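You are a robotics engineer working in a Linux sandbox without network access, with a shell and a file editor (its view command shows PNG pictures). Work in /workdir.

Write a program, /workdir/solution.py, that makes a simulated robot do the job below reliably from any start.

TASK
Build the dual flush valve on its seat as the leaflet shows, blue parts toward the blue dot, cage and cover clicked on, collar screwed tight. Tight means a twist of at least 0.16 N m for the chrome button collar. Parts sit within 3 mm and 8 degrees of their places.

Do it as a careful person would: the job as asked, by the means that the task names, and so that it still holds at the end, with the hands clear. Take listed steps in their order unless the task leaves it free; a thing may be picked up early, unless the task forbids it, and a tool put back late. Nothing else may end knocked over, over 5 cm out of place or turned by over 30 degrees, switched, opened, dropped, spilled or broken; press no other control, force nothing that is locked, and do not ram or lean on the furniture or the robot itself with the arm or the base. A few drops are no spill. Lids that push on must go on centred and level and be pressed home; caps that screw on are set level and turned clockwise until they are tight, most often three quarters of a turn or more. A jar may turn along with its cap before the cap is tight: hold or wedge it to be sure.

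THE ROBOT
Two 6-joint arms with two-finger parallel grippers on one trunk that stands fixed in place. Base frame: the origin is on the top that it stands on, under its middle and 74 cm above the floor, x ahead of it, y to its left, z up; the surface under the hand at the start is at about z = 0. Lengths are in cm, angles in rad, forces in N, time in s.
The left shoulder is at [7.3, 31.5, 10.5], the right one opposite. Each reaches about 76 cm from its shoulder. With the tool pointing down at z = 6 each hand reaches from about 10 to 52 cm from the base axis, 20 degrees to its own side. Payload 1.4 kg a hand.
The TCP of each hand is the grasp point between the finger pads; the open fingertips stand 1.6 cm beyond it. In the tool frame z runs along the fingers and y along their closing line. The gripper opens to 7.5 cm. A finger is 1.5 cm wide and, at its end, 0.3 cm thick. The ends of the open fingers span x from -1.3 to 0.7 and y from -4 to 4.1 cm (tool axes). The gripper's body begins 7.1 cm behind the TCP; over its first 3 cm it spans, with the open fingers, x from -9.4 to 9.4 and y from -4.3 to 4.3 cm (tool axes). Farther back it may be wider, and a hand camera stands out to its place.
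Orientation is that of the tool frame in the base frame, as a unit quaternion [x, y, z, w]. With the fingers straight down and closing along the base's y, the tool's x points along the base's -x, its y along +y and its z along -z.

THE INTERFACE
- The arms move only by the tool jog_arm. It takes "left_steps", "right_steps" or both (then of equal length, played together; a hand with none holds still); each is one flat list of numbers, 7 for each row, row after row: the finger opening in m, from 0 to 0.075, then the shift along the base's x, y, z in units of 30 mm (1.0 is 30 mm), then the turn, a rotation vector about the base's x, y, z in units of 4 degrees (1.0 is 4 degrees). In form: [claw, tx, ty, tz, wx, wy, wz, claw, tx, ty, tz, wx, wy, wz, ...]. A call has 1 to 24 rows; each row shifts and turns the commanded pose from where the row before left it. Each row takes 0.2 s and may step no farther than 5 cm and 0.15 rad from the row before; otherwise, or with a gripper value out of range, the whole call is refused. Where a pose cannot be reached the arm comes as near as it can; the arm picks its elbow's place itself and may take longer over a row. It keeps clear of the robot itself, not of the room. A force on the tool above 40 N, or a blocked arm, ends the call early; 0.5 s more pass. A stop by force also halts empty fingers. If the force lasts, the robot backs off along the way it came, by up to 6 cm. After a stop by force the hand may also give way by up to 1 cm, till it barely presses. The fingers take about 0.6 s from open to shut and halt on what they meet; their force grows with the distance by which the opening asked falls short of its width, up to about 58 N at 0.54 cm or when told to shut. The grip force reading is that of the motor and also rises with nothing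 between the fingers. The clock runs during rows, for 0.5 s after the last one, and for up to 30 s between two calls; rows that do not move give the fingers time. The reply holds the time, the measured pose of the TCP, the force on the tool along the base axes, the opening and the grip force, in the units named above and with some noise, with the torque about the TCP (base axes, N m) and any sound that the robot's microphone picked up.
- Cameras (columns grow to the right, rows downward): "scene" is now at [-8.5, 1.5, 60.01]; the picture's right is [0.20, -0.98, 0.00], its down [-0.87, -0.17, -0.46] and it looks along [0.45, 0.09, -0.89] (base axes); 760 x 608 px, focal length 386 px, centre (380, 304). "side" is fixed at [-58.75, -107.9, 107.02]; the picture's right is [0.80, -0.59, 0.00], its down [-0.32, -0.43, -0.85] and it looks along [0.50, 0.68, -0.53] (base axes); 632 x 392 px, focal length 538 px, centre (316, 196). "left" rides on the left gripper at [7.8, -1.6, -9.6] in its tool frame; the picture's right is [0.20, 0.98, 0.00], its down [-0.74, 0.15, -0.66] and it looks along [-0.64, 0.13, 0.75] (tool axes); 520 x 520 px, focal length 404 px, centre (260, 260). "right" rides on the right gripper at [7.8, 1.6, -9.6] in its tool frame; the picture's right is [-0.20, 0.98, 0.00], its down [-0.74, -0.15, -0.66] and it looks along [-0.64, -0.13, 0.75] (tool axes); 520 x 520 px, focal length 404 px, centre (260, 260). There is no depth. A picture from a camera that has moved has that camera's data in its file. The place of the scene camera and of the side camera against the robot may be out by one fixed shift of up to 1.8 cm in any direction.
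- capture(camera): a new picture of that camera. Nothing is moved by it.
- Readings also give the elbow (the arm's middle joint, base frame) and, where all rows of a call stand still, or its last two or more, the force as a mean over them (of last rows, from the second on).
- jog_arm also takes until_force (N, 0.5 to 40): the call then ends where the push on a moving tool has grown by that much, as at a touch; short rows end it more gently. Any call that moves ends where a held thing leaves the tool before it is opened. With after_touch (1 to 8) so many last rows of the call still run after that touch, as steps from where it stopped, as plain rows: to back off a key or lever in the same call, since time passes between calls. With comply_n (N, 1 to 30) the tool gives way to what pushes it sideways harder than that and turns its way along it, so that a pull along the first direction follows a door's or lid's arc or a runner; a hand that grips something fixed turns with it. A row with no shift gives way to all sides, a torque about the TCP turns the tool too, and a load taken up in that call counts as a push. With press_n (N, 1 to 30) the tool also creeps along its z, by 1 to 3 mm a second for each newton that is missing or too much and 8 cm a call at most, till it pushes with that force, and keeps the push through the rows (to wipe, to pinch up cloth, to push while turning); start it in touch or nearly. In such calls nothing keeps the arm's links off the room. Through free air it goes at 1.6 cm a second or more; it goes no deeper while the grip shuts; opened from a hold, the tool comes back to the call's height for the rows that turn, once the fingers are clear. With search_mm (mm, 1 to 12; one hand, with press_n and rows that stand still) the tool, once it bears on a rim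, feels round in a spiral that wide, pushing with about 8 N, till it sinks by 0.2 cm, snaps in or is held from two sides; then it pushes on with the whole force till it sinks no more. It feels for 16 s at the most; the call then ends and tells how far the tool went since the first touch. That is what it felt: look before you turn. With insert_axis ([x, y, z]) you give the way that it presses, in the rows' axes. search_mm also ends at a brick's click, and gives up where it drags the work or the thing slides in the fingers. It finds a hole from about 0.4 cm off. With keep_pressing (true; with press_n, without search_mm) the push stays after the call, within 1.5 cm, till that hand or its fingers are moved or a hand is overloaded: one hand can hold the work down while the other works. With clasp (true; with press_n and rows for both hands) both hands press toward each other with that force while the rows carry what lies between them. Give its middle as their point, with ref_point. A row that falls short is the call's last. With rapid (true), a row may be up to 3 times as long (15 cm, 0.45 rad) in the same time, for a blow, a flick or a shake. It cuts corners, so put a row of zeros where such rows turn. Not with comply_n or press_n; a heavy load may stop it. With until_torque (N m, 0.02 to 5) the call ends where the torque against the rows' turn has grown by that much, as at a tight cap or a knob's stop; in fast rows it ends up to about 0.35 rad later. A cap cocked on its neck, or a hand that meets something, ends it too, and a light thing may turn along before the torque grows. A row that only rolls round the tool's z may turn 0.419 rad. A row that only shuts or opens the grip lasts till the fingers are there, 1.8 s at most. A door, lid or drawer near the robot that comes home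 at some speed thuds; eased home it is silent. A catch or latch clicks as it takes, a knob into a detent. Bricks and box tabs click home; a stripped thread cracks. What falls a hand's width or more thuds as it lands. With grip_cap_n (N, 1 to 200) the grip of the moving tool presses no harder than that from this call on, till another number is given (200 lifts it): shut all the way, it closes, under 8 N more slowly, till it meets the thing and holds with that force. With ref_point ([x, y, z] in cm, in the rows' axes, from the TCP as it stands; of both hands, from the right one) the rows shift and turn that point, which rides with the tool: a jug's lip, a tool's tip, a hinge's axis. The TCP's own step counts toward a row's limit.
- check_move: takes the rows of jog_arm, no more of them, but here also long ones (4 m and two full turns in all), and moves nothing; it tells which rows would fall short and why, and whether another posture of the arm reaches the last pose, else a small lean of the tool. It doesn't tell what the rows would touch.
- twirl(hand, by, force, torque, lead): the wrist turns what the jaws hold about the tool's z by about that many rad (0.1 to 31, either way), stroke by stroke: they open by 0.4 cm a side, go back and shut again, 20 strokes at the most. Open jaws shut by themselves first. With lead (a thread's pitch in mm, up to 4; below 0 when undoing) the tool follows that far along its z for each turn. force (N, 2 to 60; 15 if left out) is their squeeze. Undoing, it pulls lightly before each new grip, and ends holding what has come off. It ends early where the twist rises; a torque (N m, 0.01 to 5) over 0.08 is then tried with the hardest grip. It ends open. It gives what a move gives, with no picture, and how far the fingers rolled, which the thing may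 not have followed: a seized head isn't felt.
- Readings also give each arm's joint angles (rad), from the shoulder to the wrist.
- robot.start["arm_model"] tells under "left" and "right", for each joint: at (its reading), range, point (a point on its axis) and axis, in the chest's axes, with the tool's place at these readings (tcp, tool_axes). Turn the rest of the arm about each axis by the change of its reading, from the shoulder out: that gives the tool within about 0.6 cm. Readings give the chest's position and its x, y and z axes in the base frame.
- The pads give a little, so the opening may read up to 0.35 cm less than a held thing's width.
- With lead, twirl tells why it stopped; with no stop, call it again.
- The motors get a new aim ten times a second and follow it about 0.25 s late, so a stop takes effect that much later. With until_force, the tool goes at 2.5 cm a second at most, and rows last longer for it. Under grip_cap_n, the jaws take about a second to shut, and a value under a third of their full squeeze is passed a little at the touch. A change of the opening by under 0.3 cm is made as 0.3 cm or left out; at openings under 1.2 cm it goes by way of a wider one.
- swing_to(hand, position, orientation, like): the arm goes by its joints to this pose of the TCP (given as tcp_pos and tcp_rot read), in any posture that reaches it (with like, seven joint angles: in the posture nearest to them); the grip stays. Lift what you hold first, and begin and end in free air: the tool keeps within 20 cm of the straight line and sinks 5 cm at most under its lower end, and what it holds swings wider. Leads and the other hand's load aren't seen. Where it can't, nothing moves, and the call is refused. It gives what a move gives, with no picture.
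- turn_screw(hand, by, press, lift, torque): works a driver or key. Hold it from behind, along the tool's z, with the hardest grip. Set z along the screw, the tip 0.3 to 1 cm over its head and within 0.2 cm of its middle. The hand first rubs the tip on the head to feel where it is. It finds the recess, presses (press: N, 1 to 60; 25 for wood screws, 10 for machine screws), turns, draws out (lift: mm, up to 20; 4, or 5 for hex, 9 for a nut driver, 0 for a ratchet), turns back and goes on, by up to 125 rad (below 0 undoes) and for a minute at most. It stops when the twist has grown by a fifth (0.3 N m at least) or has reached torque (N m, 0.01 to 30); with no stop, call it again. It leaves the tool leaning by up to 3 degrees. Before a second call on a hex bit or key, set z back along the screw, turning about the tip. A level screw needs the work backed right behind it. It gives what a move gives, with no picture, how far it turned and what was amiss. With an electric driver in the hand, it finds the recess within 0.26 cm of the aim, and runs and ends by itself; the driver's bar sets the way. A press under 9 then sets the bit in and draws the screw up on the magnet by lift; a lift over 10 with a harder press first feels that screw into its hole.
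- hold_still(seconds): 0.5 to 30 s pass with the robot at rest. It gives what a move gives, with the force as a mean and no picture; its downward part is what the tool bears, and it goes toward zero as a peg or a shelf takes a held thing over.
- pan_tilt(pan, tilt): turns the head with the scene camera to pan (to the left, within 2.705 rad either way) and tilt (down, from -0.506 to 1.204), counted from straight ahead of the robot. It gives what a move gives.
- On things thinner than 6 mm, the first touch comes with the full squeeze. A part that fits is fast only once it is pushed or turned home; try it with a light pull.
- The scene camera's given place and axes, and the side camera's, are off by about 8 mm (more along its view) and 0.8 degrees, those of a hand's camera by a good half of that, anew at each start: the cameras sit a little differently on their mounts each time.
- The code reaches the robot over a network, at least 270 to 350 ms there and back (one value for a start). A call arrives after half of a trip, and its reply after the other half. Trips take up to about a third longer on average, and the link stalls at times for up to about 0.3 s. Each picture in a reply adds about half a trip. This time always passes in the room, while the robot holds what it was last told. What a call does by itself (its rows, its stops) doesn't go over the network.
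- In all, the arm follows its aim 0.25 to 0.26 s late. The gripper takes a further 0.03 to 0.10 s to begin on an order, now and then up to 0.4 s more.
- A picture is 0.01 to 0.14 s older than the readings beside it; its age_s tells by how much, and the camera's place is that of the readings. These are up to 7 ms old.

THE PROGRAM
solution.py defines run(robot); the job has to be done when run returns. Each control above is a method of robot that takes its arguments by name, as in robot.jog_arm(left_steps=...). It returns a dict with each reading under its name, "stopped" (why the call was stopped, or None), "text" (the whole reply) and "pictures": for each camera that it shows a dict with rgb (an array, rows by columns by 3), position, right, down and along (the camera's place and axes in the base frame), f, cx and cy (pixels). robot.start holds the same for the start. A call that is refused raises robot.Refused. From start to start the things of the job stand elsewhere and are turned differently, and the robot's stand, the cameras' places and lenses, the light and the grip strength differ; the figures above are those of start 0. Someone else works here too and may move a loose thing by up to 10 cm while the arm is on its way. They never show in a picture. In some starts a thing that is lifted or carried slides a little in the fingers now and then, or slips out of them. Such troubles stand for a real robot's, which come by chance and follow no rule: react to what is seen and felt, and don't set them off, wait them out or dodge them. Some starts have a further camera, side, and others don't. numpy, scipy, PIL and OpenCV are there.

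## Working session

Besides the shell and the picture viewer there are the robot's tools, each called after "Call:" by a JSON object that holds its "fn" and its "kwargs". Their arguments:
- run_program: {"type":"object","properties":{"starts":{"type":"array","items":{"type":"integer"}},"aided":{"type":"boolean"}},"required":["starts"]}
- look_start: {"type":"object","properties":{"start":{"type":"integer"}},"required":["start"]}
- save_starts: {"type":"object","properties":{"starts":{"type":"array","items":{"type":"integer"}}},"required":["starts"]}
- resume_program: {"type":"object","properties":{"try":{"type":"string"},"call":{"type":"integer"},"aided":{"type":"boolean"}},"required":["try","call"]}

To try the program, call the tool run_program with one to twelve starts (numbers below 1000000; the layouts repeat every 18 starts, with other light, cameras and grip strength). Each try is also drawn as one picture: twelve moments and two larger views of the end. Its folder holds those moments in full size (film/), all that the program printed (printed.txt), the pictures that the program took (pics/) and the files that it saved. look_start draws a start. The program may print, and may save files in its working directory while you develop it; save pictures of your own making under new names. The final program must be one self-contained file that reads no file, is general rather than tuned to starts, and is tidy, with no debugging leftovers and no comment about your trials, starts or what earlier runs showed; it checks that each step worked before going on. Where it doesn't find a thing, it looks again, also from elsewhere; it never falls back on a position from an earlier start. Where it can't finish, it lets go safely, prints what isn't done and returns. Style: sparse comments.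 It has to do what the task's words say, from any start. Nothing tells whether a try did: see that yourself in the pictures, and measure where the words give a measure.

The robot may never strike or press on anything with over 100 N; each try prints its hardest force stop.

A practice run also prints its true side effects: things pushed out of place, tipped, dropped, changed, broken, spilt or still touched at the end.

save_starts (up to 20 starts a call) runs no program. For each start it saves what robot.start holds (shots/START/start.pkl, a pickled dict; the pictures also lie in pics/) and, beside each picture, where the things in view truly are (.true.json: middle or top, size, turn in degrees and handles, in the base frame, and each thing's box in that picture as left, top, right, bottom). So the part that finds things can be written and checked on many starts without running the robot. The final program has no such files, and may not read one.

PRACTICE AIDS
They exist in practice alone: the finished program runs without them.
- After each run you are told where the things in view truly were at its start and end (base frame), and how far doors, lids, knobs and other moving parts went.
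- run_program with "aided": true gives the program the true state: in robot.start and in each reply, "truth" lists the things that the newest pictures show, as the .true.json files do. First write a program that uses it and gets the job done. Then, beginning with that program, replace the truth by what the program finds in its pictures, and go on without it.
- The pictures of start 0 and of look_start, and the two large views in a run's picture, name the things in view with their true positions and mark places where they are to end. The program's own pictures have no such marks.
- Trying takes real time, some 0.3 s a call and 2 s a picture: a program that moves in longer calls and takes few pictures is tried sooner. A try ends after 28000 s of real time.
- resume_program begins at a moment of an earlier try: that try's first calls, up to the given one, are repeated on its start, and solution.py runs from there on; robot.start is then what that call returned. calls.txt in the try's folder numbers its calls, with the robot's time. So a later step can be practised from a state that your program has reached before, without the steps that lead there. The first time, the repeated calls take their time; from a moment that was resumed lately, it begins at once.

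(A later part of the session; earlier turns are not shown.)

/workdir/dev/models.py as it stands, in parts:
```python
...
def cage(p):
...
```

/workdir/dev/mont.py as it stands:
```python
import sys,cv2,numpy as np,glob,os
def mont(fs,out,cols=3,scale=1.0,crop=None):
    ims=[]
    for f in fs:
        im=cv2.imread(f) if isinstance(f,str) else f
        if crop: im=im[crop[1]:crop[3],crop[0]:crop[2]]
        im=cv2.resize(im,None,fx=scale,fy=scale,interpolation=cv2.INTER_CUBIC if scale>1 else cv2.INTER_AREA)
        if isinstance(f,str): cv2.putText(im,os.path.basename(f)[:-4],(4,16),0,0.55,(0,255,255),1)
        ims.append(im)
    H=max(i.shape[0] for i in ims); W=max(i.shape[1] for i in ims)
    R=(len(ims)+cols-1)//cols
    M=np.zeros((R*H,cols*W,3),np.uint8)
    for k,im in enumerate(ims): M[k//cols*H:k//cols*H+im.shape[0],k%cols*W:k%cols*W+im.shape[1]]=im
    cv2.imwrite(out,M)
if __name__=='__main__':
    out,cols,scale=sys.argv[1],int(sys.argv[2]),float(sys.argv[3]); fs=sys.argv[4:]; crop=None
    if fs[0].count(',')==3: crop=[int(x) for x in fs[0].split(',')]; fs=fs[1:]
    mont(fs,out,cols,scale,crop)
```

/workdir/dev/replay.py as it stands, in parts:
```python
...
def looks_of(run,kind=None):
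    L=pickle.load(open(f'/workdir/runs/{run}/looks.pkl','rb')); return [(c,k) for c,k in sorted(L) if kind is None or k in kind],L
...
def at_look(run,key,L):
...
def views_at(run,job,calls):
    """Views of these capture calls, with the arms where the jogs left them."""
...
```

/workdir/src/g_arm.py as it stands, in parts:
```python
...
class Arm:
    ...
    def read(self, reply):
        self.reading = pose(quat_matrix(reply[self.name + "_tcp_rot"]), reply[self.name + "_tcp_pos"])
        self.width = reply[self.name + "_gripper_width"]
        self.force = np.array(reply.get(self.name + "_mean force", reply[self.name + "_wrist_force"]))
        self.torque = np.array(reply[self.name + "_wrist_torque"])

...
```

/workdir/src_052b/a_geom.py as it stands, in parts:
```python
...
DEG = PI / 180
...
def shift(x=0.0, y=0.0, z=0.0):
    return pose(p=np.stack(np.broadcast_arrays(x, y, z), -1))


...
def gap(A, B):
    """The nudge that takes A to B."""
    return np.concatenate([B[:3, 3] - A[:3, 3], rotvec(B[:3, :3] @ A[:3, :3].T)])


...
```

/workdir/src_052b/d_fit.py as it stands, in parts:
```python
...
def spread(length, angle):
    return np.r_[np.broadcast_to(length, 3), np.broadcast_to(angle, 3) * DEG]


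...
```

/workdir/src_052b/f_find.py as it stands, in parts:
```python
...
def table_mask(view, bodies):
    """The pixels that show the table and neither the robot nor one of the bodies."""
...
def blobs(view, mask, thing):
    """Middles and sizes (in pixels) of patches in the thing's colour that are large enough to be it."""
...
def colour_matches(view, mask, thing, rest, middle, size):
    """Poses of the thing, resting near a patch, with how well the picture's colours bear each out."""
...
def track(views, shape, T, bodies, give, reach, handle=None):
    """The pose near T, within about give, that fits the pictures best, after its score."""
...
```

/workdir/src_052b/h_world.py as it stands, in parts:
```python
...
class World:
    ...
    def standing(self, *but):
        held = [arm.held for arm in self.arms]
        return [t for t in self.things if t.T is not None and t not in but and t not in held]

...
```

```bash
cd /workdir; cat src/g_arm.py src/h_world.py
```

```text
# ---------------------------------------------------------------- moving an arm

# The joints' friction, as half their dead band in rad, and their stiffness in N m / rad.
PLAY = np.array([6.5, 11, 10, 9, 8, 6]) / 1e3
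STIFFNESS = np.array([80, 90, 85, 9, 10, 10])
GEARING = np.array([1, 1, 1.009, 1, 1, 1])


class Trouble(Exception):
    """A step did not go as planned; it may be tried again after a new look."""


class OutOfReach(Trouble):
    """The arm went as far as its joints let it."""


MISHAPS = (Trouble, ArithmeticError, LookupError, ValueError)


class Listener:
    """The robot, with a count of the catches that it has heard snap shut and not pop open again."""

    def __init__(self, robot):
        self.robot, self.start, self.clicks = robot, robot.start, 0

    def __getattr__(self, name):
        def call(**arguments):
            try:
                reply = getattr(self.robot, name)(**arguments)
            except self.robot.Refused as refusal:
                raise Trouble(f"the robot refused {name} ({refusal})") from None
            heard = "".join(reply["text"].split("heard:")[1:])
            self.clicks += heard.count("snap") - heard.count("pop")
            return reply
        return call


def windup(side, q, force):
    """How far the soft joints must be commanded past q for the tool to push down with force."""
    T, points, axes = chain(side, q)
    lever = T[..., None, :3, 3] - points
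    return -force * np.cross(axes, lever)[..., 2] / 100 / STIFFNESS


def may_press(side, q, force):
    """Whether the command for such a push stays near enough to the tool for the robot not to call the arm blocked."""
    wound = q + windup(side, q, force)
    return (np.linalg.norm((forward(side, wound) - forward(side, q))[..., :3, 3], axis=-1) < 14.3) & (margin(wound) > 0.06)


class Arm:
    """One arm. Its poses and joint angles are the true ones, as far as the calibration tells them."""

    def __init__(self, robot, name):
        self.robot, self.name, self.side = robot, name, SIDE[name]
        self.zero_error, self.footing = 1.7 * (1 - GEARING), np.eye(4)
        self.read(robot.start)
        self.aim, self.target, self.opening = self.reading, self.q, min(self.width, 7.5)
        self.given_mount = inv(self.reading) @ View(robot.start["pictures"][name]).T
        self.mount = self.given_mount
        self.held = self.grip = self.bias = None
        self.span, self.squeeze, self.match = 0.0, 200, 1.0

    def read(self, reply):
        self.reading = pose(quat_matrix(reply[self.name + "_tcp_rot"]), reply[self.name + "_tcp_pos"])
        self.width = reply[self.name + "_gripper_width"]
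        self.force = np.array(reply.get(self.name + "_mean force", reply[self.name + "_wrist_force"]))
        self.torque = np.array(reply[self.name + "_wrist_torque"])

    def true_pose(self, motors):
        return self.footing @ forward(self.side, motors * GEARING + self.zero_error)

    def motors(self, q):
        return (inverse(self.side, inv(self.footing) @ forward(self.side, q)) - self.zero_error) / GEARING

    @property
    def q(self):
        return inverse(self.side, self.T)

    @property
    def T(self):
        return self.true_pose(inverse(self.side, self.reading))

    @property
    def aimed(self):
        return forward(self.side, self.target)

    def touches(self):
        return self.force[2] > 5.5

    def fingers(self):
        return Body(jaws_shape(round(self.width, 1)), self.T)

    def picture(self):
        view = View(self.robot.capture(camera=self.name)["pictures"][self.name], self.T @ self.mount)
        view.arm, view.joints = self, inverse(self.side, self.reading)
        view.screens = [(self.fingers().shape, inv(self.mount))]
        view.size[1] *= 0.82
        self.bias = view.bias = view.bias if view.T[2, 2] < -0.45 or self.bias is None else self.bias
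        return view

    def jog(self, steps, **modes):
        rows = [np.r_[self.opening / 100, d[:3] / 3, d[3:] / (4 * DEG)] for d in steps]
        reply = self.robot.jog_arm(**{self.name + "_steps": np.concatenate(rows).tolist()}, grip_cap_n=self.squeeze, **modes)
        self.read(reply)
        stopped = reply["stopped"] or ("out of reach" if "out of reach" in reply["text"] else "")
        if self.held and self.opening == 0 and ("left the tool" in stopped or self.width < max(self.span - 0.7, 0.25)):
            self.held.lose((self.T @ self.grip @ shift(*self.held.shape.middle))[:3, 3], fell=True)
            stopped, self.held = f"the {self.held.name} slipped out", None
        if stopped and not ("search_mm" in modes and self.held):
            self.aim, self.target = self.reading, self.q
            raise (OutOfReach if stopped == "out of reach" else Trouble)(f"the {self.name} arm stopped short ({stopped})")

    def play(self, poses):
        """Commands the poses, one to a row."""
        steps, at = [], self.aim
        for T in poses:
            d = gap(at, T)
            n = int(max(norm(d[:3]) / 4.8, norm(d[3:]) / 0.145)) + 1
            steps, at = steps + [d / n] * n, T
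        for k in range(0, len(steps), 24):
            self.jog(steps[k:k + 24])
        self.aim = at

    def follow(self, path, free=False, force=0.0):
        """Runs through joint angles, each joint led by its friction; in free air the lag that is left is learnt."""
        path = np.asarray(path)
        lead = PLAY * np.clip(np.diff(np.vstack([self.target, path]), axis=0) / 3e-4, -1, 1)
        commands = self.motors(path) + lead + windup(self.side, path, force)
        self.play(forward(self.side, np.vstack([commands, commands[-1]])))
        self.target = path[-1]
        if free and not self.touches():
            miss, travel = self.q - path[-1], path[-1] - path[max(len(path) - 5, 0)]
            share = 1.0 if np.abs(miss).max() > 0.03 else 0.45 * (travel * lead[-1] > 0.009 * PLAY)
            self.aim = forward(self.side, commands[-1] + share * miss)

    def swing(self, corners):
        """Moves through free air, straight in joint angles from corner to corner."""
        path = []
        for a, b in zip([self.target] + list(corners), corners):
            T = forward(self.side, np.linspace(a, b, 9))
            moves = np.array([gap(A, B) for A, B in zip(T, T[1:])])
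            length, turn = np.linalg.norm(moves.reshape(-1, 2, 3), axis=2).sum(0)
            t = np.linspace(0, 1, int(max(length / 3, turn / 0.1, np.abs(b - a).max() / 0.1)) + 3)[1:, None]
            path += list(a + (b - a) * (t - 0.6 * np.sin(2 * PI * t) / (2 * PI)))
        self.follow(path, free=True)

    def slide(self, T, pace=1.0, free=False):
        """Moves the tool straight to T, by pace at each row."""
        d = gap(self.aimed, T)
        n = int(max(norm(d[:3]), 20 * norm(d[3:])) / pace) + 1
        path = inverse(self.side, np.array([nudge(self.aimed, d * t) for t in np.linspace(0, 1, n + 1)[1:]]))
        if margin(path).min() < min(0.04, margin(self.target)):
            raise Trouble(f"the {self.name} arm cannot reach that far")
        self.follow(path, free)

    def run_in(self, T, approach):
        """Runs up to T from the offset approach, so that every joint arrives in motion and its lag is learnt."""
        q = inverse(self.side, T)
        if margin(q) < 0.04:
            raise Trouble(f"the {self.name} arm cannot reach that far")
        run_up = q - inverse(self.side, pose(p=approach) @ T)
        run_up = np.where(run_up < -1e-6, -1, 1) * np.maximum(np.abs(run_up), 0.012)
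        self.follow(np.clip(q - np.outer((1, 1, 1 / 2, 1 / 6, 0), run_up), LOW + 0.02, HIGH - 0.02), free=True)

    def rise(self, height):
        """Goes straight up, or as nearly so as the joints allow."""
        heights = np.linspace(0, height, int(height / 0.6) + 2)[1:]
        with suppress(OutOfReach):
            self.follow([nearest(self.side, shift(z=z) @ self.aimed) for z in heights])

    def reach(self, T):
        """Runs the open fingers in to T along their own direction; on if they end too shallow, again if too deep."""
        early = 0.0
        for _ in range(4):
            self.slide(T @ shift(z=-3.2), 1.2, free=True)
            self.run_in(T @ shift(z=-2.4), -0.8 * T[:3, 2])
            self.slide(T @ shift(z=-early), 0.4)
            for _ in range(3):
                short = gap(self.T, T)[:3]
                if 0.14 < short @ T[:3, 2] < 1.5 and not self.touches():
                    self.slide(pose(p=0.8 * short) @ self.aimed, 0.3)
            miss = gap(T, self.T)[:3] @ T[:3, :3]
            note("reach", arm=self, miss=gap(T, self.T), crept=gap(T, self.aimed)[:3].round(2))
            if norm(miss / (0.3, 0.4, 0.16)) < 1 or self.touches():
                break
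            early = max(early + miss[2], 0) + 0.1
        if norm(miss) > 0.6:
            self.slide(self.aimed @ shift(z=-3), free=True)
            raise Trouble(f"the {self.name} hand was held up on its way in")

    def settle(self, T, within, approach):
        """Brings the held part to T precisely; if it meets something, backs off and gives False."""
        for attempt in range(12):
            self.run_in(T @ inv(self.grip), approach)
            note("settle", arm=self, q=((self.q - self.target) * 1e3).round(1), miss=gap(T, self.T @ self.grip))
            if self.touches():
                self.rise(1.5)
                return False
            if self.held.misses_by(self.T @ self.grip, T) < within * (0.85 + 0.04 * attempt):
                break
        return True

    def sink(self, depth, down=-UP, force=3, **modes):
        """Lets the tool creep down by depth, or till it bears on something with force; gives how far it went."""
        start, gone = self.reading, 0.0
        while gone < depth - 0.2:
            rows = int(np.clip((depth - gone) / 0.31 + 0.9, 2, 24))
            self.jog(np.zeros((rows, 6)), press_n=force, insert_axis=list(down), **modes)
            before, gone = gone, gap(start, self.reading)[:3] @ down
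            note("sink", arm=self, rows=rows, gone=round(float(gone), 2), miss=gap(start, self.reading))
            if modes or gone - before < 0.2 * (rows - 1.3):
                break
        self.target = self.q
        wound = forward(self.side, self.target + windup(self.side, self.target, np.clip(self.force[2] - 1.3, 0, 8)))
        self.aim = pose(p=gap(start, self.reading)[:3] + UP * gap(self.aimed, wound)[2]) @ self.aim
        return gone

    def press(self, force):
        """Pushes straight down about this hard where the tool stands; 0 ends the push."""
        start = inverse(self.side, self.aim)
        wound = windup(self.side, self.target, force)
        end = self.motors(self.target) + wound + PLAY * np.clip(wound / PLAY, -1, 1)
        path = np.linspace(start, end, int(np.abs(end - start).max() / 0.02) + 2)[1:]
        self.play(forward(self.side, np.vstack([path, end, end])))

    def jaws(self, opening, squeeze=200):
        self.opening, self.squeeze = float(np.clip(opening, 0, 7.5)), squeeze
        self.play([self.aim] * 2)
# ---------------------------------------------------------------- keeping clear

POST = np.vstack([beads((0, 0, -1), (0, 0, 3), 5.5, 2), beads((0, 0, 7), (-14, 0, 45), 3.0, 10),
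                  beads((-14, 0, 50), (-9, 0, 59), 7.0, 2)])
POSTURES = np.array([(0.0, 1.2, 1.4), (-0.25, 1.5, 1.2), (-0.9, 2.1, 1.0)])


def base_balls(side):
    return np.vstack([beads((6, -30 * side, 1), (6, -30 * side, 9), 4.6, 3),
                      beads((6, -37 * side, -3), (6, -23 * side, -3), 4.6, 6)])


def guard_balls(side):
    """The room around an arm's foot that the robot keeps its hands out of."""
    return np.vstack([beads((6, -30 * side, 1), (6, -30 * side, 10.3), 6.9, 4),
                      beads((6, -37.7 * side, 3), (6, -22.3 * side, 3), 4.7, 7)])


def ball_gaps(balls, others):
    """The least distance from each set of balls (... x n x 4) to the others."""
    a, b = balls[..., :3], others[:, :3]
    d = np.sqrt(np.maximum((a * a).sum(-1)[..., None] + (b * b).sum(-1) - 2 * a @ b.T, 0))
    return (d - balls[..., 3:] - others[:, 3]).min((-1, -2))


def robot_balls(arm, q, width=None):
    """Balls that fill the arm, the gripper's body and, more roughly, the fingers."""
    width = arm.width if width is None else width
    fingers = [beads((x, s * (width / 2 + 0.5), z), (-1, s * (width / 2 + 0.8), -4), 1.1, 4)
               for s in (-1, 1) for x, z in ((0, 0.8), (-5, -4))]
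    hand = carry_balls(forward(arm.side, q), np.vstack([palm_balls(arm.side, width)] + fingers))
    return np.concatenate([arm_balls(arm.side, q), hand], -2)


class World:
    """The arms and the things on the table, and the room between them."""

    def __init__(self, robot, things):
        self.robot, self.things = Listener(robot), things
        self.arms = [Arm(self.robot, name) for name in SIDE]

    def other(self, arm):
        return self.arms[arm is self.arms[0]]

    def standing(self, *but):
        held = [arm.held for arm in self.arms]
        return [t for t in self.things if t.T is not None and t not in but and t not in held]

    def gaps(self, balls, but=()):
        """The least distance from each set of balls to the table and to the things on it."""
        flat = balls.reshape(-1, 4)
        d = flat[:, 2] - flat[:, 3]
        for thing in self.standing(*but):
            reach = thing.shape.radius + thing.doubt + 2.5 + flat[:, 3]
            k = np.flatnonzero(((flat[:, :3] - thing.middle()) ** 2).sum(1) < reach ** 2)
            if len(k):
                local = move(inv(thing.T), flat[k, :3])
                d[k] = np.minimum(d[k], thing.shape.distance(local) - flat[k, 3] - thing.doubt)
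        return d.reshape(balls.shape[:-1]).min(-1)

    def room(self, arm, q, width, but=(), other=False):
        """How much room the arm has at joint angles q (n x 6); its bulky parts count as larger than they are."""
        bulk = robot_balls(arm, q, width)
        fine = np.concatenate([bulk[:, 2:-16] + [0, 0, 0, 0.4], carry_balls(forward(arm.side, q), finger_balls(width))], 1)
        room = self.gaps(fine, but)
        room = np.minimum(room, ball_gaps(bulk, np.vstack([POST, guard_balls(-arm.side)])) - 1.0)
        room = np.minimum(room, ball_gaps(bulk[:, 14:], guard_balls(arm.side)))
        upper = bulk[:, None, :7, :3] - bulk[:, 19:, None, :3]
        room = np.minimum(room, (np.linalg.norm(upper, axis=-1) - bulk[:, 19:, None, 3]).min((1, 2)) - 5.0)
        if other:
            other = self.other(arm)
            room = np.minimum(room, ball_gaps(bulk, robot_balls(other, other.q)) - 3.0)
        return room

    def back_off(self, arm, least=0.0):
        """Raises the empty hand till its fingers have room, however they open or shut."""
        heights = least + np.arange(0, 9, 0.4)
        fingers = np.vstack([finger_balls(width) for width in np.linspace(0, 7.5, 9)])
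        height = heights[np.minimum(self.gaps(carry_balls(shift(z=heights) @ arm.aimed, fingers)), 1.2).argmax()]
        if height > 0:
            arm.rise(height)

    def route(self, arm, goal, detours=150, high=9.0):
        """Corners of a way in joint angles to goal that keeps clear, and high between its ends, or None."""
        start, load = arm.target, None
        width = arm.width if arm.held else arm.opening
        if arm.held:
            points = arm.held.shape.points
            points = move(arm.grip, points[::len(points) // 50 + 1])
            load = np.c_[points, np.full(len(points), 0.2)]

        def survey(q):
            T = forward(arm.side, q)
            room = np.minimum(self.room(arm, q, width, other=True), 30 * margin(q))
            if load is not None:
                balls = carry_balls(T, load)
                room = np.minimum(room, np.minimum(self.gaps(balls), ball_gaps(balls, POST)))
            return T[:, :3, 3], room

        ends, end_room = survey(np.array([start, goal]))
        known = {}

        def clear(a, b):
            key = a.tobytes() + b.tobytes()
            if key not in known:
                at, room = survey(np.linspace(a, b, int(np.abs(b - a).max() / 0.05) + 3))
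                away = at[:, None] - ends
                need = np.minimum((end_room - 0.15 + 0.2 * np.linalg.norm(away, axis=2)).min(1), 1.5)
                floor = (ends[:, 2] - 1 + 0.4 * np.maximum(np.linalg.norm(away[..., :2], axis=2) - 4, 0)).min(1)
                known[key] = (room >= need).all() and (at[:, 2] >= np.minimum(floor, high + 1.6)).all()
            return known[key]

        def lifted(q):
            return [q] + [q + share * np.r_[0, posture - q[1:4], 0, 0] for posture in POSTURES for share in (0.3, 0.6, 1)]

        def length(way):
            return sum(np.abs(b - a).max() + 0.3 * norm(b - a) + 0.3 for a, b in zip(way, way[1:]))

        ways = [[start] + [q for q in (a, b) if q is not start and q is not goal] + [goal]
                for a in lifted(start) for b in lifted(goal)]
        random = np.random.default_rng(0)
        for _ in range(detours):
            middle = start + random.random() * (goal - start) + random.normal(0, 0.35, 6) - [0, 0.3, 0.1, 0.1, 0, 0]
            if margin(middle) > 0.1:
                ways += [[start, middle, goal], [start, lifted(start)[1], middle, lifted(goal)[1], goal]]
        for way in sorted(ways, key=length):
            if all(clear(a, b) for a, b in zip(way, way[1:])):
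                return way[1:]
        return self.route(arm, goal, detours, 0.0) if high and detours else None

    def go(self, arm, goal, meet=False):
        """Takes the arm to the joint angles goal; the other one gets out of its way if need be, unless they are to meet."""
        way = None
        if self.room(arm, goal[None], arm.opening, other=True)[0] > min(1.5, self.room(arm, goal[None], arm.opening)[0]) - 1e-6:
            way = self.route(arm, goal, 0)
        if way is None:
            if not meet:
                self.park(self.other(arm))
            way = self.route(arm, goal)
        if way is None:
            raise Trouble(f"no clear way for the {arm.name} arm")
        arm.swing(way)

    def park(self, arm, heading=100):
        goal = np.r_[-heading * DEG, POSTURES[0], PI / 2, 0]
        if np.abs(goal - arm.target).max() > 0.05:
            way = self.route(arm, goal)
            if way is None:
                raise Trouble(f"no clear way to park the {arm.name} arm")
            arm.swing(way)
```

```bash
cd /workdir; cat src/j_plan.py src/e_kin.py
```

```text
# ---------------------------------------------------------------- planning grasps

LOOK, HOVER, REGRASP, PITCH = 6.0, 0.7, 4.0, 0.2
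Step = namedtuple("Step", "arm T G span opening then goal")
HEIGHTS = np.array([0, 0.15, 0.3, 0.45, 0.6, 0.75, 0.9, 1.3, 1.8, 2.5, 3.5, 5, 7])


def opening_for(width):
    return np.minimum(width + 2.2, 7.3)


def hand_balls(side, opening):
    return np.vstack([finger_balls(opening), palm_balls(side, opening)])


def side_grasps(part, tilts, holds, depths):
    """Tool poses in the part's frame whose jaws close across its axis, and what speaks against each."""
    headings = [h for h in np.arange(24 if part.turns else 1) * 15 * DEG if part.pinch(h)[2] < 1.1]
    heading, tilt, hold, depth = (g.ravel() for g in np.meshgrid(headings, tilts * DEG, holds, depths))
    x, y, stagger = np.array([part.pinch(h) for h in headings])[np.searchsorted(headings, heading)].T
    G = tool_pose(np.c_[x, y, hold], heading, tilt) @ shift(-0.05 - 0.3 * np.sin(2 * tilt) * (depth < 0.5), 0, depth - 1.72)
    cost = 0.4 * (depth < 0.5) + 2 * (depth < 0.3) + 0.25 * np.array([holds.index(h) for h in hold]) + 3 * stagger
    return G, cost + 1.5 * (part.across is None) * (np.abs(np.cos(heading)) > 0.7)


def reachable(part, G, widths):
    """Which of the tool poses G the open fingers get to without meeting the part."""
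    ok = np.zeros(len(G), bool)
    for width in np.unique(widths):
        k = np.flatnonzero(widths == width)
        for opening, back in ((width + 0.7, 0), (opening_for(width), 1), (opening_for(width), 2.5)):
            balls = carry_balls(G[k] @ shift(z=-back), hand_balls(1, opening))
            room = part.shape.distance(balls[..., :3].reshape(-1, 3)).reshape(balls.shape[:-1]) - balls[..., 3]
            k = k[room.min(1) > 0.05]
        ok[k] = True
    return ok


@lru_cache(maxsize=None)
def grasps(part):
    """Tool poses in the part's frame, what speaks against each, and in which of its rests each can be taken."""
    G, cost = side_grasps(part, np.r_[-175:-30:10, -30:40:5, 45:185:10], part.holds, (0.4, 1.0))
    widths = part.widths(G)
    usable, ok = np.zeros((len(part.rests), len(G)), bool), reachable(part, G, widths)
    for width in np.unique(widths[ok]):
        k = np.flatnonzero(ok & (widths == width))
        hand = np.vstack([finger_balls(width + 0.7), palm_balls(1, width), palm_balls(-1, width)])
        for i, rest in enumerate(part.rests):
            for spin in part.alike()[::6] if part.turns == 0 else [np.eye(4)]:
                T = rest @ spin @ G[k]
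                balls = carry_balls(T, hand)
                usable[i, k] |= (np.abs(T[:, 2, 1]) < 0.05) & (T[:, 2, 2] < -0.45) & ((balls[..., 2] - balls[..., 3]).min(1) > 0.1)
    k = usable.any(0)
    return G[k], cost[k], usable[:, k]


@lru_cache(maxsize=None)
def spare_grasps(part):
    """Tool poses in the part's frame from all sides and from end to end, what speaks against each, and the widths."""
    depths, length, found = np.array([0.13, 0.4, 1.0]), np.ptp(part.shape.points[:, 2]), []
    for across, hold in [(part.across, hold) for hold in part.holds] + part.rims:
        G, cost = side_grasps(part, np.arange(-180, 180, 10), [hold], depths)
        found.append((G, cost, np.full(len(G), across) if across else part.widths(G)))
    if length < 5:
        heading, roll, depth = (g.ravel() for g in np.meshgrid(np.arange(24 if part.turns else 1) * 15 * DEG, (1, -1), depths))
        G = pose(rz(heading) @ rx(roll * PI / 2), part.shape.middle) @ shift(-0.05, 0, depth - 1.72)
        found.append((G, 1 + 2 * (depth < 0.3), np.full(len(G), length.round(1))))
    G, cost, widths = (np.concatenate(a) for a in zip(*found))
    k = reachable(part, G, widths)
    return G[k], cost[k], widths[k]


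def strain(q):
    """What speaks against working at joint angles q; infinite where a joint is too near its end."""
    m = margin(q)
    return np.where(m > 0.11, 4 * np.maximum(0.3 - m, 0) + 0.5 * (q[..., 4] - PI / 2) ** 2 + 0.05 * q[..., 5] ** 2, np.inf)


class Planner(Lookout):
    """Chooses the hand and the grasp for a part, and where to set it down in between if no single grasp will do."""

    def rooms(self, arm, part, q, openings):
        """The room around the arm, but for the part, at joint angles q (m x n x 6) with jaws this wide open (n)."""
        room = np.zeros(q.shape[:2])
        for opening in np.unique(openings):
            room[:, openings == opening] = [self.room(arm, step[openings == opening], opening, [part]) for step in q]
        return room

    def table_costs(self, arm, part, poses, G, exact, openings=None):
        """For each pose of the part (n) and grasp (m), the cost of taking it or setting it down, and the best spin."""
        spins, aslant = part.alike(), 0.45 if exact and (part.across or poses[0, 2, 3] > 5) else 0.12
        if exact:
            poses = shift(z=np.maximum(0.02 - move(poses, part.shape.points)[..., 2].min(1), 0)) @ poses
        T = poses[:, None, None] @ spins[None, :, None] @ G
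        cost = np.full(T.shape[:3], np.inf)
        k = np.nonzero((np.abs(T[..., 2, 1]) < (aslant if openings is None else 0.55)) & (T[..., 2, 2] < -0.43))
        T = T[k]
        q = inverse(arm.side, np.array([T, T @ shift(z=-LOOK), shift(z=3) @ T, T @ shift(z=-2.5)][:4 if exact else 2]))
        c = strain(q).max(0) + (np.arccos(-T[:, 2, 2].clip(-1, 1)) / 0.8) ** 2 + 5 * np.abs(T[:, 2, 1])
        c += 0.06 * np.maximum(np.linalg.norm(T[:, :2, 3] - (6, -30 * arm.side), axis=1) - 45, 0)
        ok = np.flatnonzero(c < np.inf)
        if exact and len(ok):
            openings = opening_for(part.widths(G)) if openings is None else openings
            room = self.rooms(arm, part, q[:, ok], openings[k[2][ok]]).min(0)
            c[ok] += np.where(room > 0.08, 2 * np.maximum(0.6 - room, 0), np.inf)
        cost[k] = c
        return cost.min(1), spins[cost.argmin(1)]

    def release_costs(self, arm, part, T, least):
        """For tool poses T at the part's home (n), what speaks against letting go at each of HEIGHTS (m x n)."""
        heights = HEIGHTS[HEIGHTS < part.clear]
        q, widths = inverse(arm.side, shift(z=heights)[:, None] @ T), part.widths(inv(part.home()) @ T)
        room = self.rooms(arm, part, q, widths + 0.7)
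        if part.beside():
            room = np.minimum(room, self.rooms(arm, part, q, widths)) + 0.1
        room = np.minimum.accumulate(room[::-1])[::-1]
        allowed = (room > least) & (heights <= (0 if part.firm else part.entry - 0.25))[:, None]
        return np.where(allowed, 2 * np.maximum(0.4 - room, 0) + 4 * heights[:, None] / (part.entry + 0.5), np.inf)

    def release_height(self, arm, home):
        """How high above home the held part must be let go for the fingers to keep clear of the valve."""
        for least in (0.1, 0.0, -0.15):
            costs = self.release_costs(arm, arm.held, (home @ inv(arm.grip))[None], least)[:, 0]
            if costs.min() < np.inf:
                return HEIGHTS[costs.argmin()]
        raise Trouble(f"the {arm.held.name} sits badly in the fingers")

    def goal_costs(self, arm, part, G, push):
        """For each grasp, the cost of fitting the part, and its best spin."""
        spins = part.spins
        T = (part.home() @ spins[:, None] @ G).reshape(-1, 4, 4)
        q = inverse(arm.side, shift(z=np.linspace(0, max(part.clear + HOVER, 3), 4))[:, None] @ T)
        lean = np.arccos(-T[:, 2, 2].clip(-1, 1))
        cost = strain(q).max(0) + ((lean - 0.15) / 0.42) ** 2 + 3 * np.maximum(T[:, 2, 0], 0)
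        cost += 3 * (lean > 0.68)
        cost[(lean > 0.95) | ~may_press(arm.side, q[0], push)] = np.inf
        ok = np.flatnonzero(cost < np.inf)
        if len(ok):
            cost[ok] += self.release_costs(arm, part, T[ok], 0.1).min(0)
        cost = cost.reshape(len(spins), -1)
        strokes = 12 / np.maximum(np.isfinite(cost).sum(0), 1) * (part.name == "collar")
        askew = 6 * part.beside() * (np.abs(G[:, 0, 1] * G[:, 1, 1]) > 0.3)
        return cost.min(0) + strokes + askew, spins[cost.argmin(0)]

    def free_spots(self, part, count):
        """Places on the table with room around them, spread out."""
        x, y = (g.ravel() for g in np.meshgrid(np.arange(12, 47, 2.0), np.arange(-46, 47, 2.0)))
        spots = np.c_[x, y + self.seat.T[1, 3], 0 * x]
        room = np.linalg.norm(spots[:, None, :2] - [(0, 0), (6, 30), (6, -30)], axis=2).min(1) - 12
        for thing in self.standing(part):
            room = np.minimum(room, thing.shape.distance(move(inv(thing.T), spots + 0.3 * UP)) - 5 * (thing is self.leaflet))
        room[np.linalg.norm(spots[:, None, :2] - [(6, 30), (6, -30)], axis=2).min(1) > 47] = 0
        chosen = []
        while len(chosen) < count and room.max() > part.shape.radius + 1:
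            chosen.append(spots[np.minimum(room, part.shape.radius + 8).argmax()])
            room[np.linalg.norm(spots - chosen[-1], axis=1) < 9] = 0
        return chosen

    def stops(self, part, count=14):
        """Poses on the table at which the part may be set down, with the index of each one's rest."""
        poses = [(pose(rz(yaw), spot) @ rest, i) for spot in self.free_spots(part, count) for i, rest in enumerate(part.rests)
                 for yaw in (np.arange(24) * 15 * DEG if part.turns or i else [0])]
        return np.array([T for T, _ in poses]).reshape(-1, 4, 4), np.array([i for _, i in poses], int)

    def plan(self, part):
        """The next step, which fits the part or sets it down where a better grasp can take it; or None."""

        def step(a, g, then, goal):
            span = float(part.widths(G[g]))
            return Step(self.arms[a], part.T @ spins[a, g], G[g], span, opening_for(span), then, goal)

        G, own, usable = grasps(part)
        takes, spins = (np.array(a)[:, 0] for a in zip(*(self.table_costs(arm, part, part.T[None], G, True) for arm in self.arms)))
        homes, home_spins = (np.array(a) for a in zip(*(self.goal_costs(arm, part, G, part.push) for arm in self.arms)))
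        takes = takes + own + self.dislike(part, spins, G)
        a, g = np.unravel_index((takes + homes).argmin(), takes.shape)
        direct = step(a, g, "fit_part", part.goal @ home_spins[a, g])
        if takes[a, g] + homes[a, g] < takes.min() + homes.min() + REGRASP:
            note("plan", part=part, cost=(takes[a, g], homes[a, g]), G=G[g], arm=self.arms[a])
            return direct
        poses, rests = self.stops(part)
        stop = np.full((len(poses), 2, len(G)), np.inf, np.float32)
        stop_spins = {}

        def weigh(rows, exact):
            k = np.flatnonzero(usable[rests[rows[0]]])
            for i, arm in enumerate(self.arms):
                stop[rows[:, None], i, k], spin = self.table_costs(arm, part, poses[rows], G[k], exact)
                if exact:
                    stop_spins[rows[0], i] = dict(zip(k, spin[0]))

        for rest in np.unique(rests):
            for rows in np.array_split(np.flatnonzero(rests == rest), 14):
                if len(rows):
                    weigh(rows, False)
        for _ in range(40 if len(poses) else 0):
            onward = homes
            for _ in range(3):
                from_stop = (stop + own + onward).min((1, 2)) + REGRASP
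                onward = np.minimum(homes, (stop + from_stop[:, None, None]).min(0))
            a, g = np.unravel_index((takes + onward).argmin(), takes.shape)
            if takes[a, g] + onward[a, g] == np.inf:
                break
            chain_of, holding = [], (a, g)
            while onward[holding] < homes[holding] and len(chain_of) < 4:
                chain_of.append((stop[(slice(None), *holding)] + from_stop).argmin())
                holding = np.unravel_index((stop[chain_of[-1]] + own + onward).argmin(), takes.shape)
            if not chain_of:
                return direct
            unsure = [p for p in chain_of if (p, 0) not in stop_spins]
            if not unsure:
                note("plan", part=part, cost=(takes[a, g], onward[a, g]), G=G[g], arm=self.arms[a], chain=poses[chain_of])
                return step(a, g, "set_down", poses[chain_of[0]] @ stop_spins[chain_of[0], a][g])
            weigh(np.array(unsure[:1]), True)
        return direct if (takes + homes).min() < np.inf else None

    def rescue(self, part):
        """A step that takes a part in an awkward pose by any grasp, to pass it to the other hand; or None."""
        G, own, widths = spare_grasps(part)
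        takes, spins = (np.array(a)[:, 0] for a in zip(*(self.table_costs(arm, part, part.T[None], G, True, widths + 1.4)
                                                          for arm in self.arms)))
        takes, steps = takes + own + self.dislike(part, spins, G), []
        while takes.min() < np.inf and len(steps) < 10:
            a, g = np.unravel_index(takes.argmin(), takes.shape)
            steps.append(Step(self.arms[a], part.T @ spins[a, g], G[g], widths[g], widths[g] + 1.4, "hand_over", None))
            takes[a, np.linalg.norm((G - G[g])[:, :3] * [1, 1, 1, 0.4], axis=(1, 2)) < 0.45] = np.inf
            if self.meeting(self.arms[a], part, G[g], widths[g]):
                note("plan", part=part, cost=(len(steps), widths[g]), G=G[g], arm=self.arms[a], release="RESCUE")
                return steps[-1]
        return steps[0] if steps else None

    def meeting(self, giver, part, held, span):
        """How a part in the grasp held can pass to the other hand: both tools' poses and the part's in the air, and its goal."""
        taker = self.other(giver)
        G, own, _ = grasps(part)
        homes, spins = self.goal_costs(taker, part, G, part.push)
        x, y, heading, tilt, roll = (g.ravel() for g in np.meshgrid(
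            (22, 34), (-10, 0, 10), *(np.arange(*r) * DEG for r in ((0, 360, 20), (20, 125, 20), (0, 360, 30)))))
        tools = tool_pose(np.c_[x, y, 0 * x + 28], heading, tilt) @ pose(rz(roll))
        q = inverse(giver.side, np.array([tools, tools @ shift(z=-LOOK)]))
        k = np.flatnonzero(margin(q).min(0) > 0.2)
        k = k[self.room(giver, q[0, k], span) > 2]
        tools, q, best = tools[k], q[:, k], (np.inf, None)
        given = carry_balls(held @ shift(z=[0, -1.5, -3]), hand_balls(giver.side, span + 1.0)).reshape(-1, 4)
        for g in np.argsort(homes + own)[:30]:
            if homes[g] + own[g] >= best[0]:
                break
            opening = opening_for(float(part.widths(G[g])))
            rooms = np.min([ball_gaps(carry_balls(part.alike() @ G[g] @ shift(z=-back), hand_balls(taker.side, width)), given)
                            for back, width in ((0, opening - 2.2), (0, opening), (2, opening))], 0)
            alike, rooms = part.alike()[rooms > 0.15], rooms[rooms > 0.15]
            poses = tools[:, None] @ inv(held) @ alike
            p = inverse(taker.side, np.array([poses @ G[g], poses @ G[g] @ shift(z=-LOOK)]))
            upward = (poses @ G[g] @ taker.mount)[..., 2, 2]
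            costs = homes[g] + own[g] + strain(p).max(0) + strain(q).max(0)[:, None] + 3 * np.maximum(1 - rooms, 0) + 2 * (1 + upward)
            for i, j in zip(*np.unravel_index(np.argsort(costs, None)[:20], costs.shape)):
                ours, theirs = robot_balls(giver, q[0, i], span), robot_balls(taker, p[0, i, j], opening)
                apart = min(ball_gaps(ours[:-16], theirs), ball_gaps(theirs[:-16], ours))
                if costs[i, j] < best[0] and apart > 1 and self.room(taker, p[:, i, j], opening).min() > 2:
                    best = costs[i, j], (tools[i], poses[i, j] @ G[g], poses[i, j], part.goal @ spins[g])
        return best[1]

    def dislike(self, part, spins, G):
        """A cost for grasps like those that have failed on this part."""
        R = (part.T @ spins @ G)[..., :3, :3]
        cost = np.zeros(R.shape[:2])
        for arm, failed in part.failed:
            a = self.arms.index(arm)
            cost[a] += 3 * np.exp(-((R[a] - failed[:3, :3]) ** 2).sum((1, 2)) / 0.3)
        return cost
# ---------------------------------------------------------------- kinematics

SIDE = {"left": -1, "right": 1}
LOW = np.array([-2.58, -1.536, 0.5, -1.536, 0.035, -2.06])
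HIGH = np.array([3.02, 2.06, 3.054, 1.536, 3.107, 2.06])
DOWN = np.diag([-1.0, 1.0, -1.0])
UPPER_ARM, FOREARM, WRIST, HAND = 26.4, np.array([24.5, 0, 6.0]), 7.4, np.array([4.4, 0, 16.63])


def chain(side, q):
    """The tool pose, and a point on each joint's axis with its direction, for joint angles q (... x 6)."""
    q = np.moveaxis(np.asarray(q, float), -1, 0)
    A = rz(side * q[0])
    foot = np.array([6, -30 * side, 10.5]) + 0 * A[..., 0]
    shoulder = foot + 2 * A[..., 0]
    elbow = shoulder + UPPER_ARM * (A @ ry(q[1]))[..., 2]
    wrist = elbow + A @ ry(q[1] + q[2] - PI / 2) @ FOREARM
    B = A @ ry(q[1] + q[2] + q[3] - PI)
    knuckle = wrist - WRIST * B[..., 2]
    C = B @ rx(-side * (q[4] - PI / 2))
    R = C @ rz(-side * q[5]) @ DOWN
    points = np.stack([foot, shoulder, elbow, wrist, knuckle, knuckle], -2)
    axes = np.stack([side * A[..., 2], A[..., 1], A[..., 1], A[..., 1], -side * B[..., 0], -side * C[..., 2]], -2)
    return pose(R, knuckle + R @ HAND), points, axes


def forward(side, q):
    return chain(side, q)[0]


def jacobian(side, q, point):
    _, points, axes = chain(side, q)
    return np.c_[np.cross(axes, point - points), axes].T


def inverse(side, T):
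    """Joint angles for tool poses T; they lie outside the joints' ranges where T is out of reach."""
    R = T[..., :3, :3]
    w = T[..., :3, 3] - R @ HAND - [6, -30 * side, 10.5]
    heading = np.arctan2(w[..., 1], w[..., 0])
    M = rz(-heading) @ R @ DOWN
    pitch = np.arctan2(M[..., 0, 2], M[..., 2, 2])
    r, z = np.hypot(w[..., 0], w[..., 1]) - 2 + WRIST * np.sin(pitch), w[..., 2] + WRIST * np.cos(pitch)
    fore = norm(FOREARM)
    c = (r * r + z * z - UPPER_ARM ** 2 - fore ** 2) / (2 * UPPER_ARM * fore)
    bend = np.arccos(np.clip(c, -1, 1))
    q2 = np.arctan2(r, z) - np.arctan2(fore * np.sin(bend), UPPER_ARM + fore * np.cos(bend))
    q3 = bend + np.arctan2(FOREARM[2], FOREARM[0])
    q5 = PI / 2 + side * np.arcsin(np.clip(M[..., 1, 2], -1, 1))
    q6 = -side * np.arctan2(M[..., 1, 0], M[..., 1, 1])
    return np.stack([side * heading, q2, q3, pitch + PI - q2 - q3, q5, q6], -1)


def nearest(side, T):
    """Joint angles that bring the tool to the place of T, turned from T only as far as the joints' ends demand."""
    q, low, high = inverse(side, T), LOW + 0.06, HIGH - 0.06
    if ((q > low) & (q < high)).all():
        return q
    start = q.clip(low + 1e-3, high - 1e-3)
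    return least_squares(lambda x: gap(T, forward(side, x)) / spread(1, 20), start, bounds=(low, high)).x


def margin(q):
    """How far the joints are from their ends, and the wrist from standing over the arm's foot."""
    fore = q[..., 1] + q[..., 2] - PI / 2
    out = 2 + UPPER_ARM * np.sin(q[..., 1]) + FOREARM[0] * np.cos(fore) + FOREARM[2] * np.sin(fore) + WRIST * np.cos(fore + q[..., 3])
    return np.minimum(np.minimum(q - LOW, HIGH - q).min(-1), (out - 4) / 20)


def tool_pose(point, heading, tilt):
    """The tool at point with level jaws, its fingers leaning by tilt from straight down toward heading."""
    return pose(rz(heading) @ ry(-np.asarray(tilt)) @ DOWN, point)


def beads(a, b, radius, n):
    """Balls (x, y, z, radius) in a row from a to b."""
    at = np.linspace(0, 1, n)[:, None]
    centres = np.asarray(a, float)[..., None, :] * (1 - at) + np.asarray(b, float)[..., None, :] * at
    return np.concatenate([centres, np.full(centres.shape[:-1] + (1,), radius)], -1)


def carry_balls(T, balls):
    centres = move(T, balls[:, :3])
    return np.concatenate([centres, np.broadcast_to(balls[:, 3:], centres.shape[:-1] + (1,))], -1)


def arm_balls(side, q):
    """Balls that fill the arm from the shoulder to the gripper's motor."""
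    T, points, axes = chain(side, q)
    _, shoulder, elbow, wrist, knuckle, _ = np.moveaxis(points, -2, 0)
    across = axes[..., 1, :]
    along = unit(wrist - elbow)
    crook = elbow + 5.5 * np.cross(along, across) + 1.5 * along
    outward = -side * axes[..., 4, :]
    return np.concatenate([beads(shoulder, elbow, np.linspace([4.5], [6.0], 7), 7), beads(crook, wrist, 4.3, 7),
                           beads(wrist + 4 * outward, knuckle + 6 * outward, 3.8, 2),
                           beads(knuckle, knuckle + 6 * T[..., :3, 2], 3.5, 3)], -2)


def palm_balls(side, width):
    """Balls that fill the gripper's body and camera, in tool axes."""
    rails = [beads((x, -3.2, -8.3), (x, 3.2, -8.3), 1.6, 4) for x in (-8.3, -5.7, -3.1, -0.5)]
    sleds = [beads((-9.2, s * (width / 2 + 1.3), -6.3), (-0.4, s * (width / 2 + 1.3), -6.3), 1.4, 5) for s in (-1, 1)]
    stalk = [beads((0.5, 0.5 * side, -11), (5, 1.2 * side, -10.5), 1.0, 3), [(8.4, 1.7 * side, -10.3, 2.2)]]
    return np.vstack(rails + sleds + stalk + [[(-8.8, 0, -11.5, 2.6)]])


def finger_balls(width):
    """Balls that fill both fingers, in tool axes."""
    rows = []
    for z, far, back in ((1.57, -0.45, 0.3), (1.05, -1.05, 0.41), (0.4, -1.55, 0.52), (-0.3, -2.25, 0.64), (-1.1, -3.0, 0.8),
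                         (-2.1, -3.9, 1.2), (-3.3, -4.95, 1.7), (-4.6, -7.6, 2.25)):
        r = back / 2
        n = int((0.72 - far - back) / (0.35 + r)) + 2
        rows += [beads((0.72 - r, s * (width / 2 + r), z), (far + r, s * (width / 2 + r), z), r, n) for s in (-1, 1)]
    return np.vstack(rows)
```

```bash
cd /workdir; cat dev/lib.py; cat > dev/t48.py <<'EOF'
exec(open('/workdir/dev/replay.py').read())
import time
run='053_start83'; keys,L=looks_of(run,['inspect','plan'])
ks=[k for k in keys if k[0]>205][:5]
job,args=at_look(run,ks[1],L); cage=job.parts[2]; T0=cage.T.copy(); print(T0.round(2))
for c,view in views_at(run,job,(47,149)):
    bodies=job.standing(cage); mask=table_mask(view,bodies)
    print('true track',track([view],cage.shape,T0,bodies,spread(0.6,4),25)[0])
    matches=[]
    for middle,size in blobs(view,mask,cage):
        for ri,(rest,odds) in enumerate(zip(cage.rests,cage.odds)):
            best=sorted(colour_matches(view,mask,cage,rest,middle,size),key=lambda m:-m[0])[:2]
            matches+=[(s*odds,T,rest,middle.round(),ri) for s,T in best]
    for s,T,rest,m,ri in sorted(matches,key=lambda m:-m[0])[:14]:
        g=gap(T0@shift(*cage.shape.middle),T@shift(*cage.shape.middle))
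        print('%.2f'%s,m,ri,g[:3].round(1),(g[3:]/DEG).round())
EOF
python3 dev/t48.py
```

```text
import pickle,glob,json,time,sys,os
os.environ['OPENBLAS_NUM_THREADS']='1'
for f in sorted(glob.glob('/workdir/src/*.py')): exec(compile(open(f).read(),f,'exec'))
exec(open('/workdir/dev/models.py').read())
from mont import mont
np.set_printoptions(precision=2,suppress=True,linewidth=170)
def draw(view,found,scale=2,box=None,col=None):
    pts=np.vstack([e.view.project(move(e.body.T,e.local)) for e in found if e.view is view]+[np.zeros((0,2))])
    if box is None:
        lo=np.maximum(pts.min(0)-15,0).astype(int); hi=np.minimum(pts.max(0)+15,view.size).astype(int)
    else: lo,hi=np.array(box[:2]),np.array(box[2:])
    im=cv2.resize(view.rgb[lo[1]:hi[1],lo[0]:hi[0],::-1],None,fx=scale,fy=scale,interpolation=cv2.INTER_CUBIC)
    for e in found:
        if e.view is not view or not len(e.local): continue
        px=e.view.project(move(e.body.T,e.local))
        ok=(e.score*np.exp(-0.5*(e.misses()/1.0)**2)).max(1)>0.25 if hasattr(e,'score') else np.ones(len(px),bool)
        for p,o in zip(px,ok):
            q=((p-lo+0.5)*scale-0.5)*16; cv2.circle(im,(int(q[0]),int(q[1])),20,(255,0,255) if o else (0,255,255),-1,cv2.LINE_AA,4)
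    return im
def aim(v,b,bodies,reach=45,step=1.5):
    e=Edges(v,b,bodies)
    if len(e.local)<10: return 0
    d,sc=e.best_shift(reach,step)
    c=move(b.T,b.shape.middle); v.T=pose(turn_onto(v.rays(v.project(c)+d),unit(c-v.T[:3,3]))@v.T[:3,:3],v.T[:3,3])
    return sc
def ba(make,p,items,fixed=(),reaches=(8,6,4,3,2.5,2),extra=(),sp=0.3):
    """items: (view, body, ties, other bodies); views are free"""
    keys=[k for k in p if k not in fixed]; p0=dict(p); n=len(keys)
    for reach in reaches:
        sh=make(p); sh2=[make({**p,k:p[k]+1e-5}) for k in keys]
        data=[]
        for v,b,ties,others in items:
            b.shape=sh; e=Edges(v,b,[b]+others)
            if len(e.local)<10: continue
            e.search(reach); eye=move(inv(b.T),v.T[:3,3]); base=sh.edges(eye)[0]
            D=[]
            for s2 in sh2:
                q=s2.edges(eye)[0]
                D.append((q[e.index]-base[e.index])/1e-5 if q.shape==base.shape else np.zeros_like(e.local))
            data.append((e,np.stack(D,-1),ties))
        for blur in np.maximum(reach*np.array([0.6,0.45,0.33,0.25,0.25]),0.6):
            S=np.eye(n)/sp**2; gs=np.array([(p[k]-p0[k])/sp**2 for k in keys]); back=[]
            for e,D,ties in data:
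                miss,w=e.matched(blur); w=np.sqrt(w)/max(1,blur); Jb,Jv=e.slopes()
                Jp=np.einsum('ni,nik->nk',Jb[:,:3]@e.body.T[:3,:3],D)*w[:,None]; Jv=Jv*w[:,None]; r=-miss*w
                A=Jv.T@Jv; ga=Jv.T@r
                for t in ties:
                    er,sl=t.linear(); J=sl[id(e.view)]; A+=J.T@J; ga+=J.T@er
                B=Jv.T@Jp; Ai=np.linalg.inv(A)
                S+=Jp.T@Jp-B.T@Ai@B; gs+=Jp.T@r-B.T@Ai@ga; back.append((Ai,B,ga))
            dp=-np.linalg.solve(S,gs)
            for k,x in zip(keys,dp): p[k]+=x
            for (e,D,_),(Ai,B,ga) in zip(data,back):
                e.view.T=nudge(e.view.T,-Ai@(ga+B@dp)); e.local=e.local+D@dp
    sd=np.sqrt(np.diag(np.linalg.inv(S)))
    print(' '.join(f"{k}={p[k]:.3f}" + (f"(±{s:.2f})" if s>0.015 else '') for k,s in zip(keys,sd)))
    print('support',np.array([e.support()[0] for e,_,_ in data]))
    return [e for e,_,_ in data]

SH={'washer':ring(RED,1.1,2.4,1.0,0.1,0.1).done(),'tube':tube_shape(),'cage':cage_shape(),'blue float':ring(BLUE,.34,1.8,4.2,.2,.15).done(.25),'green float':ring(GREEN,.34,1.5,2.6,.2,.15).done(.25),'cover':cover_shape(),'collar':collar_shape(),'blue rod':rod_shape(BLUE),'green rod':rod_shape(GREEN),'blue button':button_shape(BLUE),'green button':button_shape(GREEN),'leaflet':leaflet_shape()}
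def short(n):
    w=n.split(); return w[0]+' '+w[-1] if w[0] in('blue','green') else w[-1]
def truth_pose(t):
    n=short(t['name']); R=rz(t['yaw']*DEG); c=np.array([0,0,t['size'][2]/2])
    if n=='cage' and t['tilt']>45: R=R@rz(PI)@rx(-95*DEG)
    if n=='leaflet': R=R@rz(PI/2)
    if 'button' in n: c[0]=1.05
    return pose(R,t['centre']-R@c)
def start_truth(k):
    out={}
    for f in glob.glob(f'/workdir/shots/{k}/pics/000_*.true.json'):
        t=json.load(open(f)); t=t if isinstance(t,list) else t['things']
        for x in t: out[short(x['name'])]=truth_pose(x)
    return out
DBG=False
def note(tag,**k): pass
[[ -0.73   0.05  -0.68  18.12]
 [  0.68   0.06  -0.73 -44.25]
 [  0.    -1.    -0.08   3.46]
 [  0.     0.     0.     1.  ]]
true track 0.6468692170698118
0.48 [318. 148.] 0 [2.5 1.5 2.2] [-68.  66.  -1.]
0.48 [ 28. 310.] 0 [-20.3 -15.    2.2] [-104.  -45.   96.]
0.48 [ 28. 310.] 0 [-20.3 -15.    2.2] [-39.  89. -35.]
0.48 [318. 148.] 2 [1.6 2.  0.1] [ 122. -118.   -1.]
0.47 [ 28. 310.] 2 [-21.9 -15.2   0.1] [151.  91.  14.]
0.47 [ 28. 310.] 1 [-21.9 -15.2   0.1] [ -0.  -0. -32.]
0.47 [318. 148.] 1 [-0.3 -1.1  0.1] [ 0. -0. -2.]
0.46 [ 28. 310.] 1 [-20.2 -19.1   0.1] [  0.  -0. -17.]
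0.46 [ 28. 310.] 2 [-22.3 -19.3   0.1] [ 137. -101.    1.]
0.42 [318. 148.] 0 [3.1 2.7 2.2] [-76.  56.  10.]
0.42 [318. 148.] 2 [1.2 1.4 0.1] [ 106. -134.   -3.]
0.41 [318. 148.] 1 [-0.3 -1.1  0.1] [ 0. -0. 13.]
true track 0.6517835597272332
0.51 [314. 152.] 1 [-0.7 -1.8  0.1] [ 0. -0. -2.]
0.48 [ 35. 322.] 0 [-20.  -17.    2.2] [-104.  -45.   96.]
0.48 [ 35. 322.] 0 [-20.  -17.    2.2] [-39.  89. -35.]
0.46 [314. 152.] 2 [1.5 2.  0.1] [ 122. -118.   -1.]
0.45 [314. 152.] 0 [2.  1.4 2.2] [-68.  66.  -1.]
0.45 [314. 152.] 0 [1.6 0.7 2.2] [-59.  74. -13.]
0.44 [ 35. 322.] 1 [-20.2 -12.6   0.1] [  0.  -0. -17.]
0.44 [314. 152.] 1 [-0.3 -1.1  0.1] [ 0. -0. 13.]
0.44 [ 35. 322.] 2 [-20.  -11.9   0.1] [139. 110.  15.]
0.43 [ 35. 322.] 1 [-20.4 -13.3   0.1] [  1.  -0. 118.]
0.43 [ 35. 322.] 2 [-20.4 -13.3   0.1] [  47. -165.   -8.]
0.43 [314. 152.] 2 [1.6 1.5 0.1] [ 137. -101.    1.]
```

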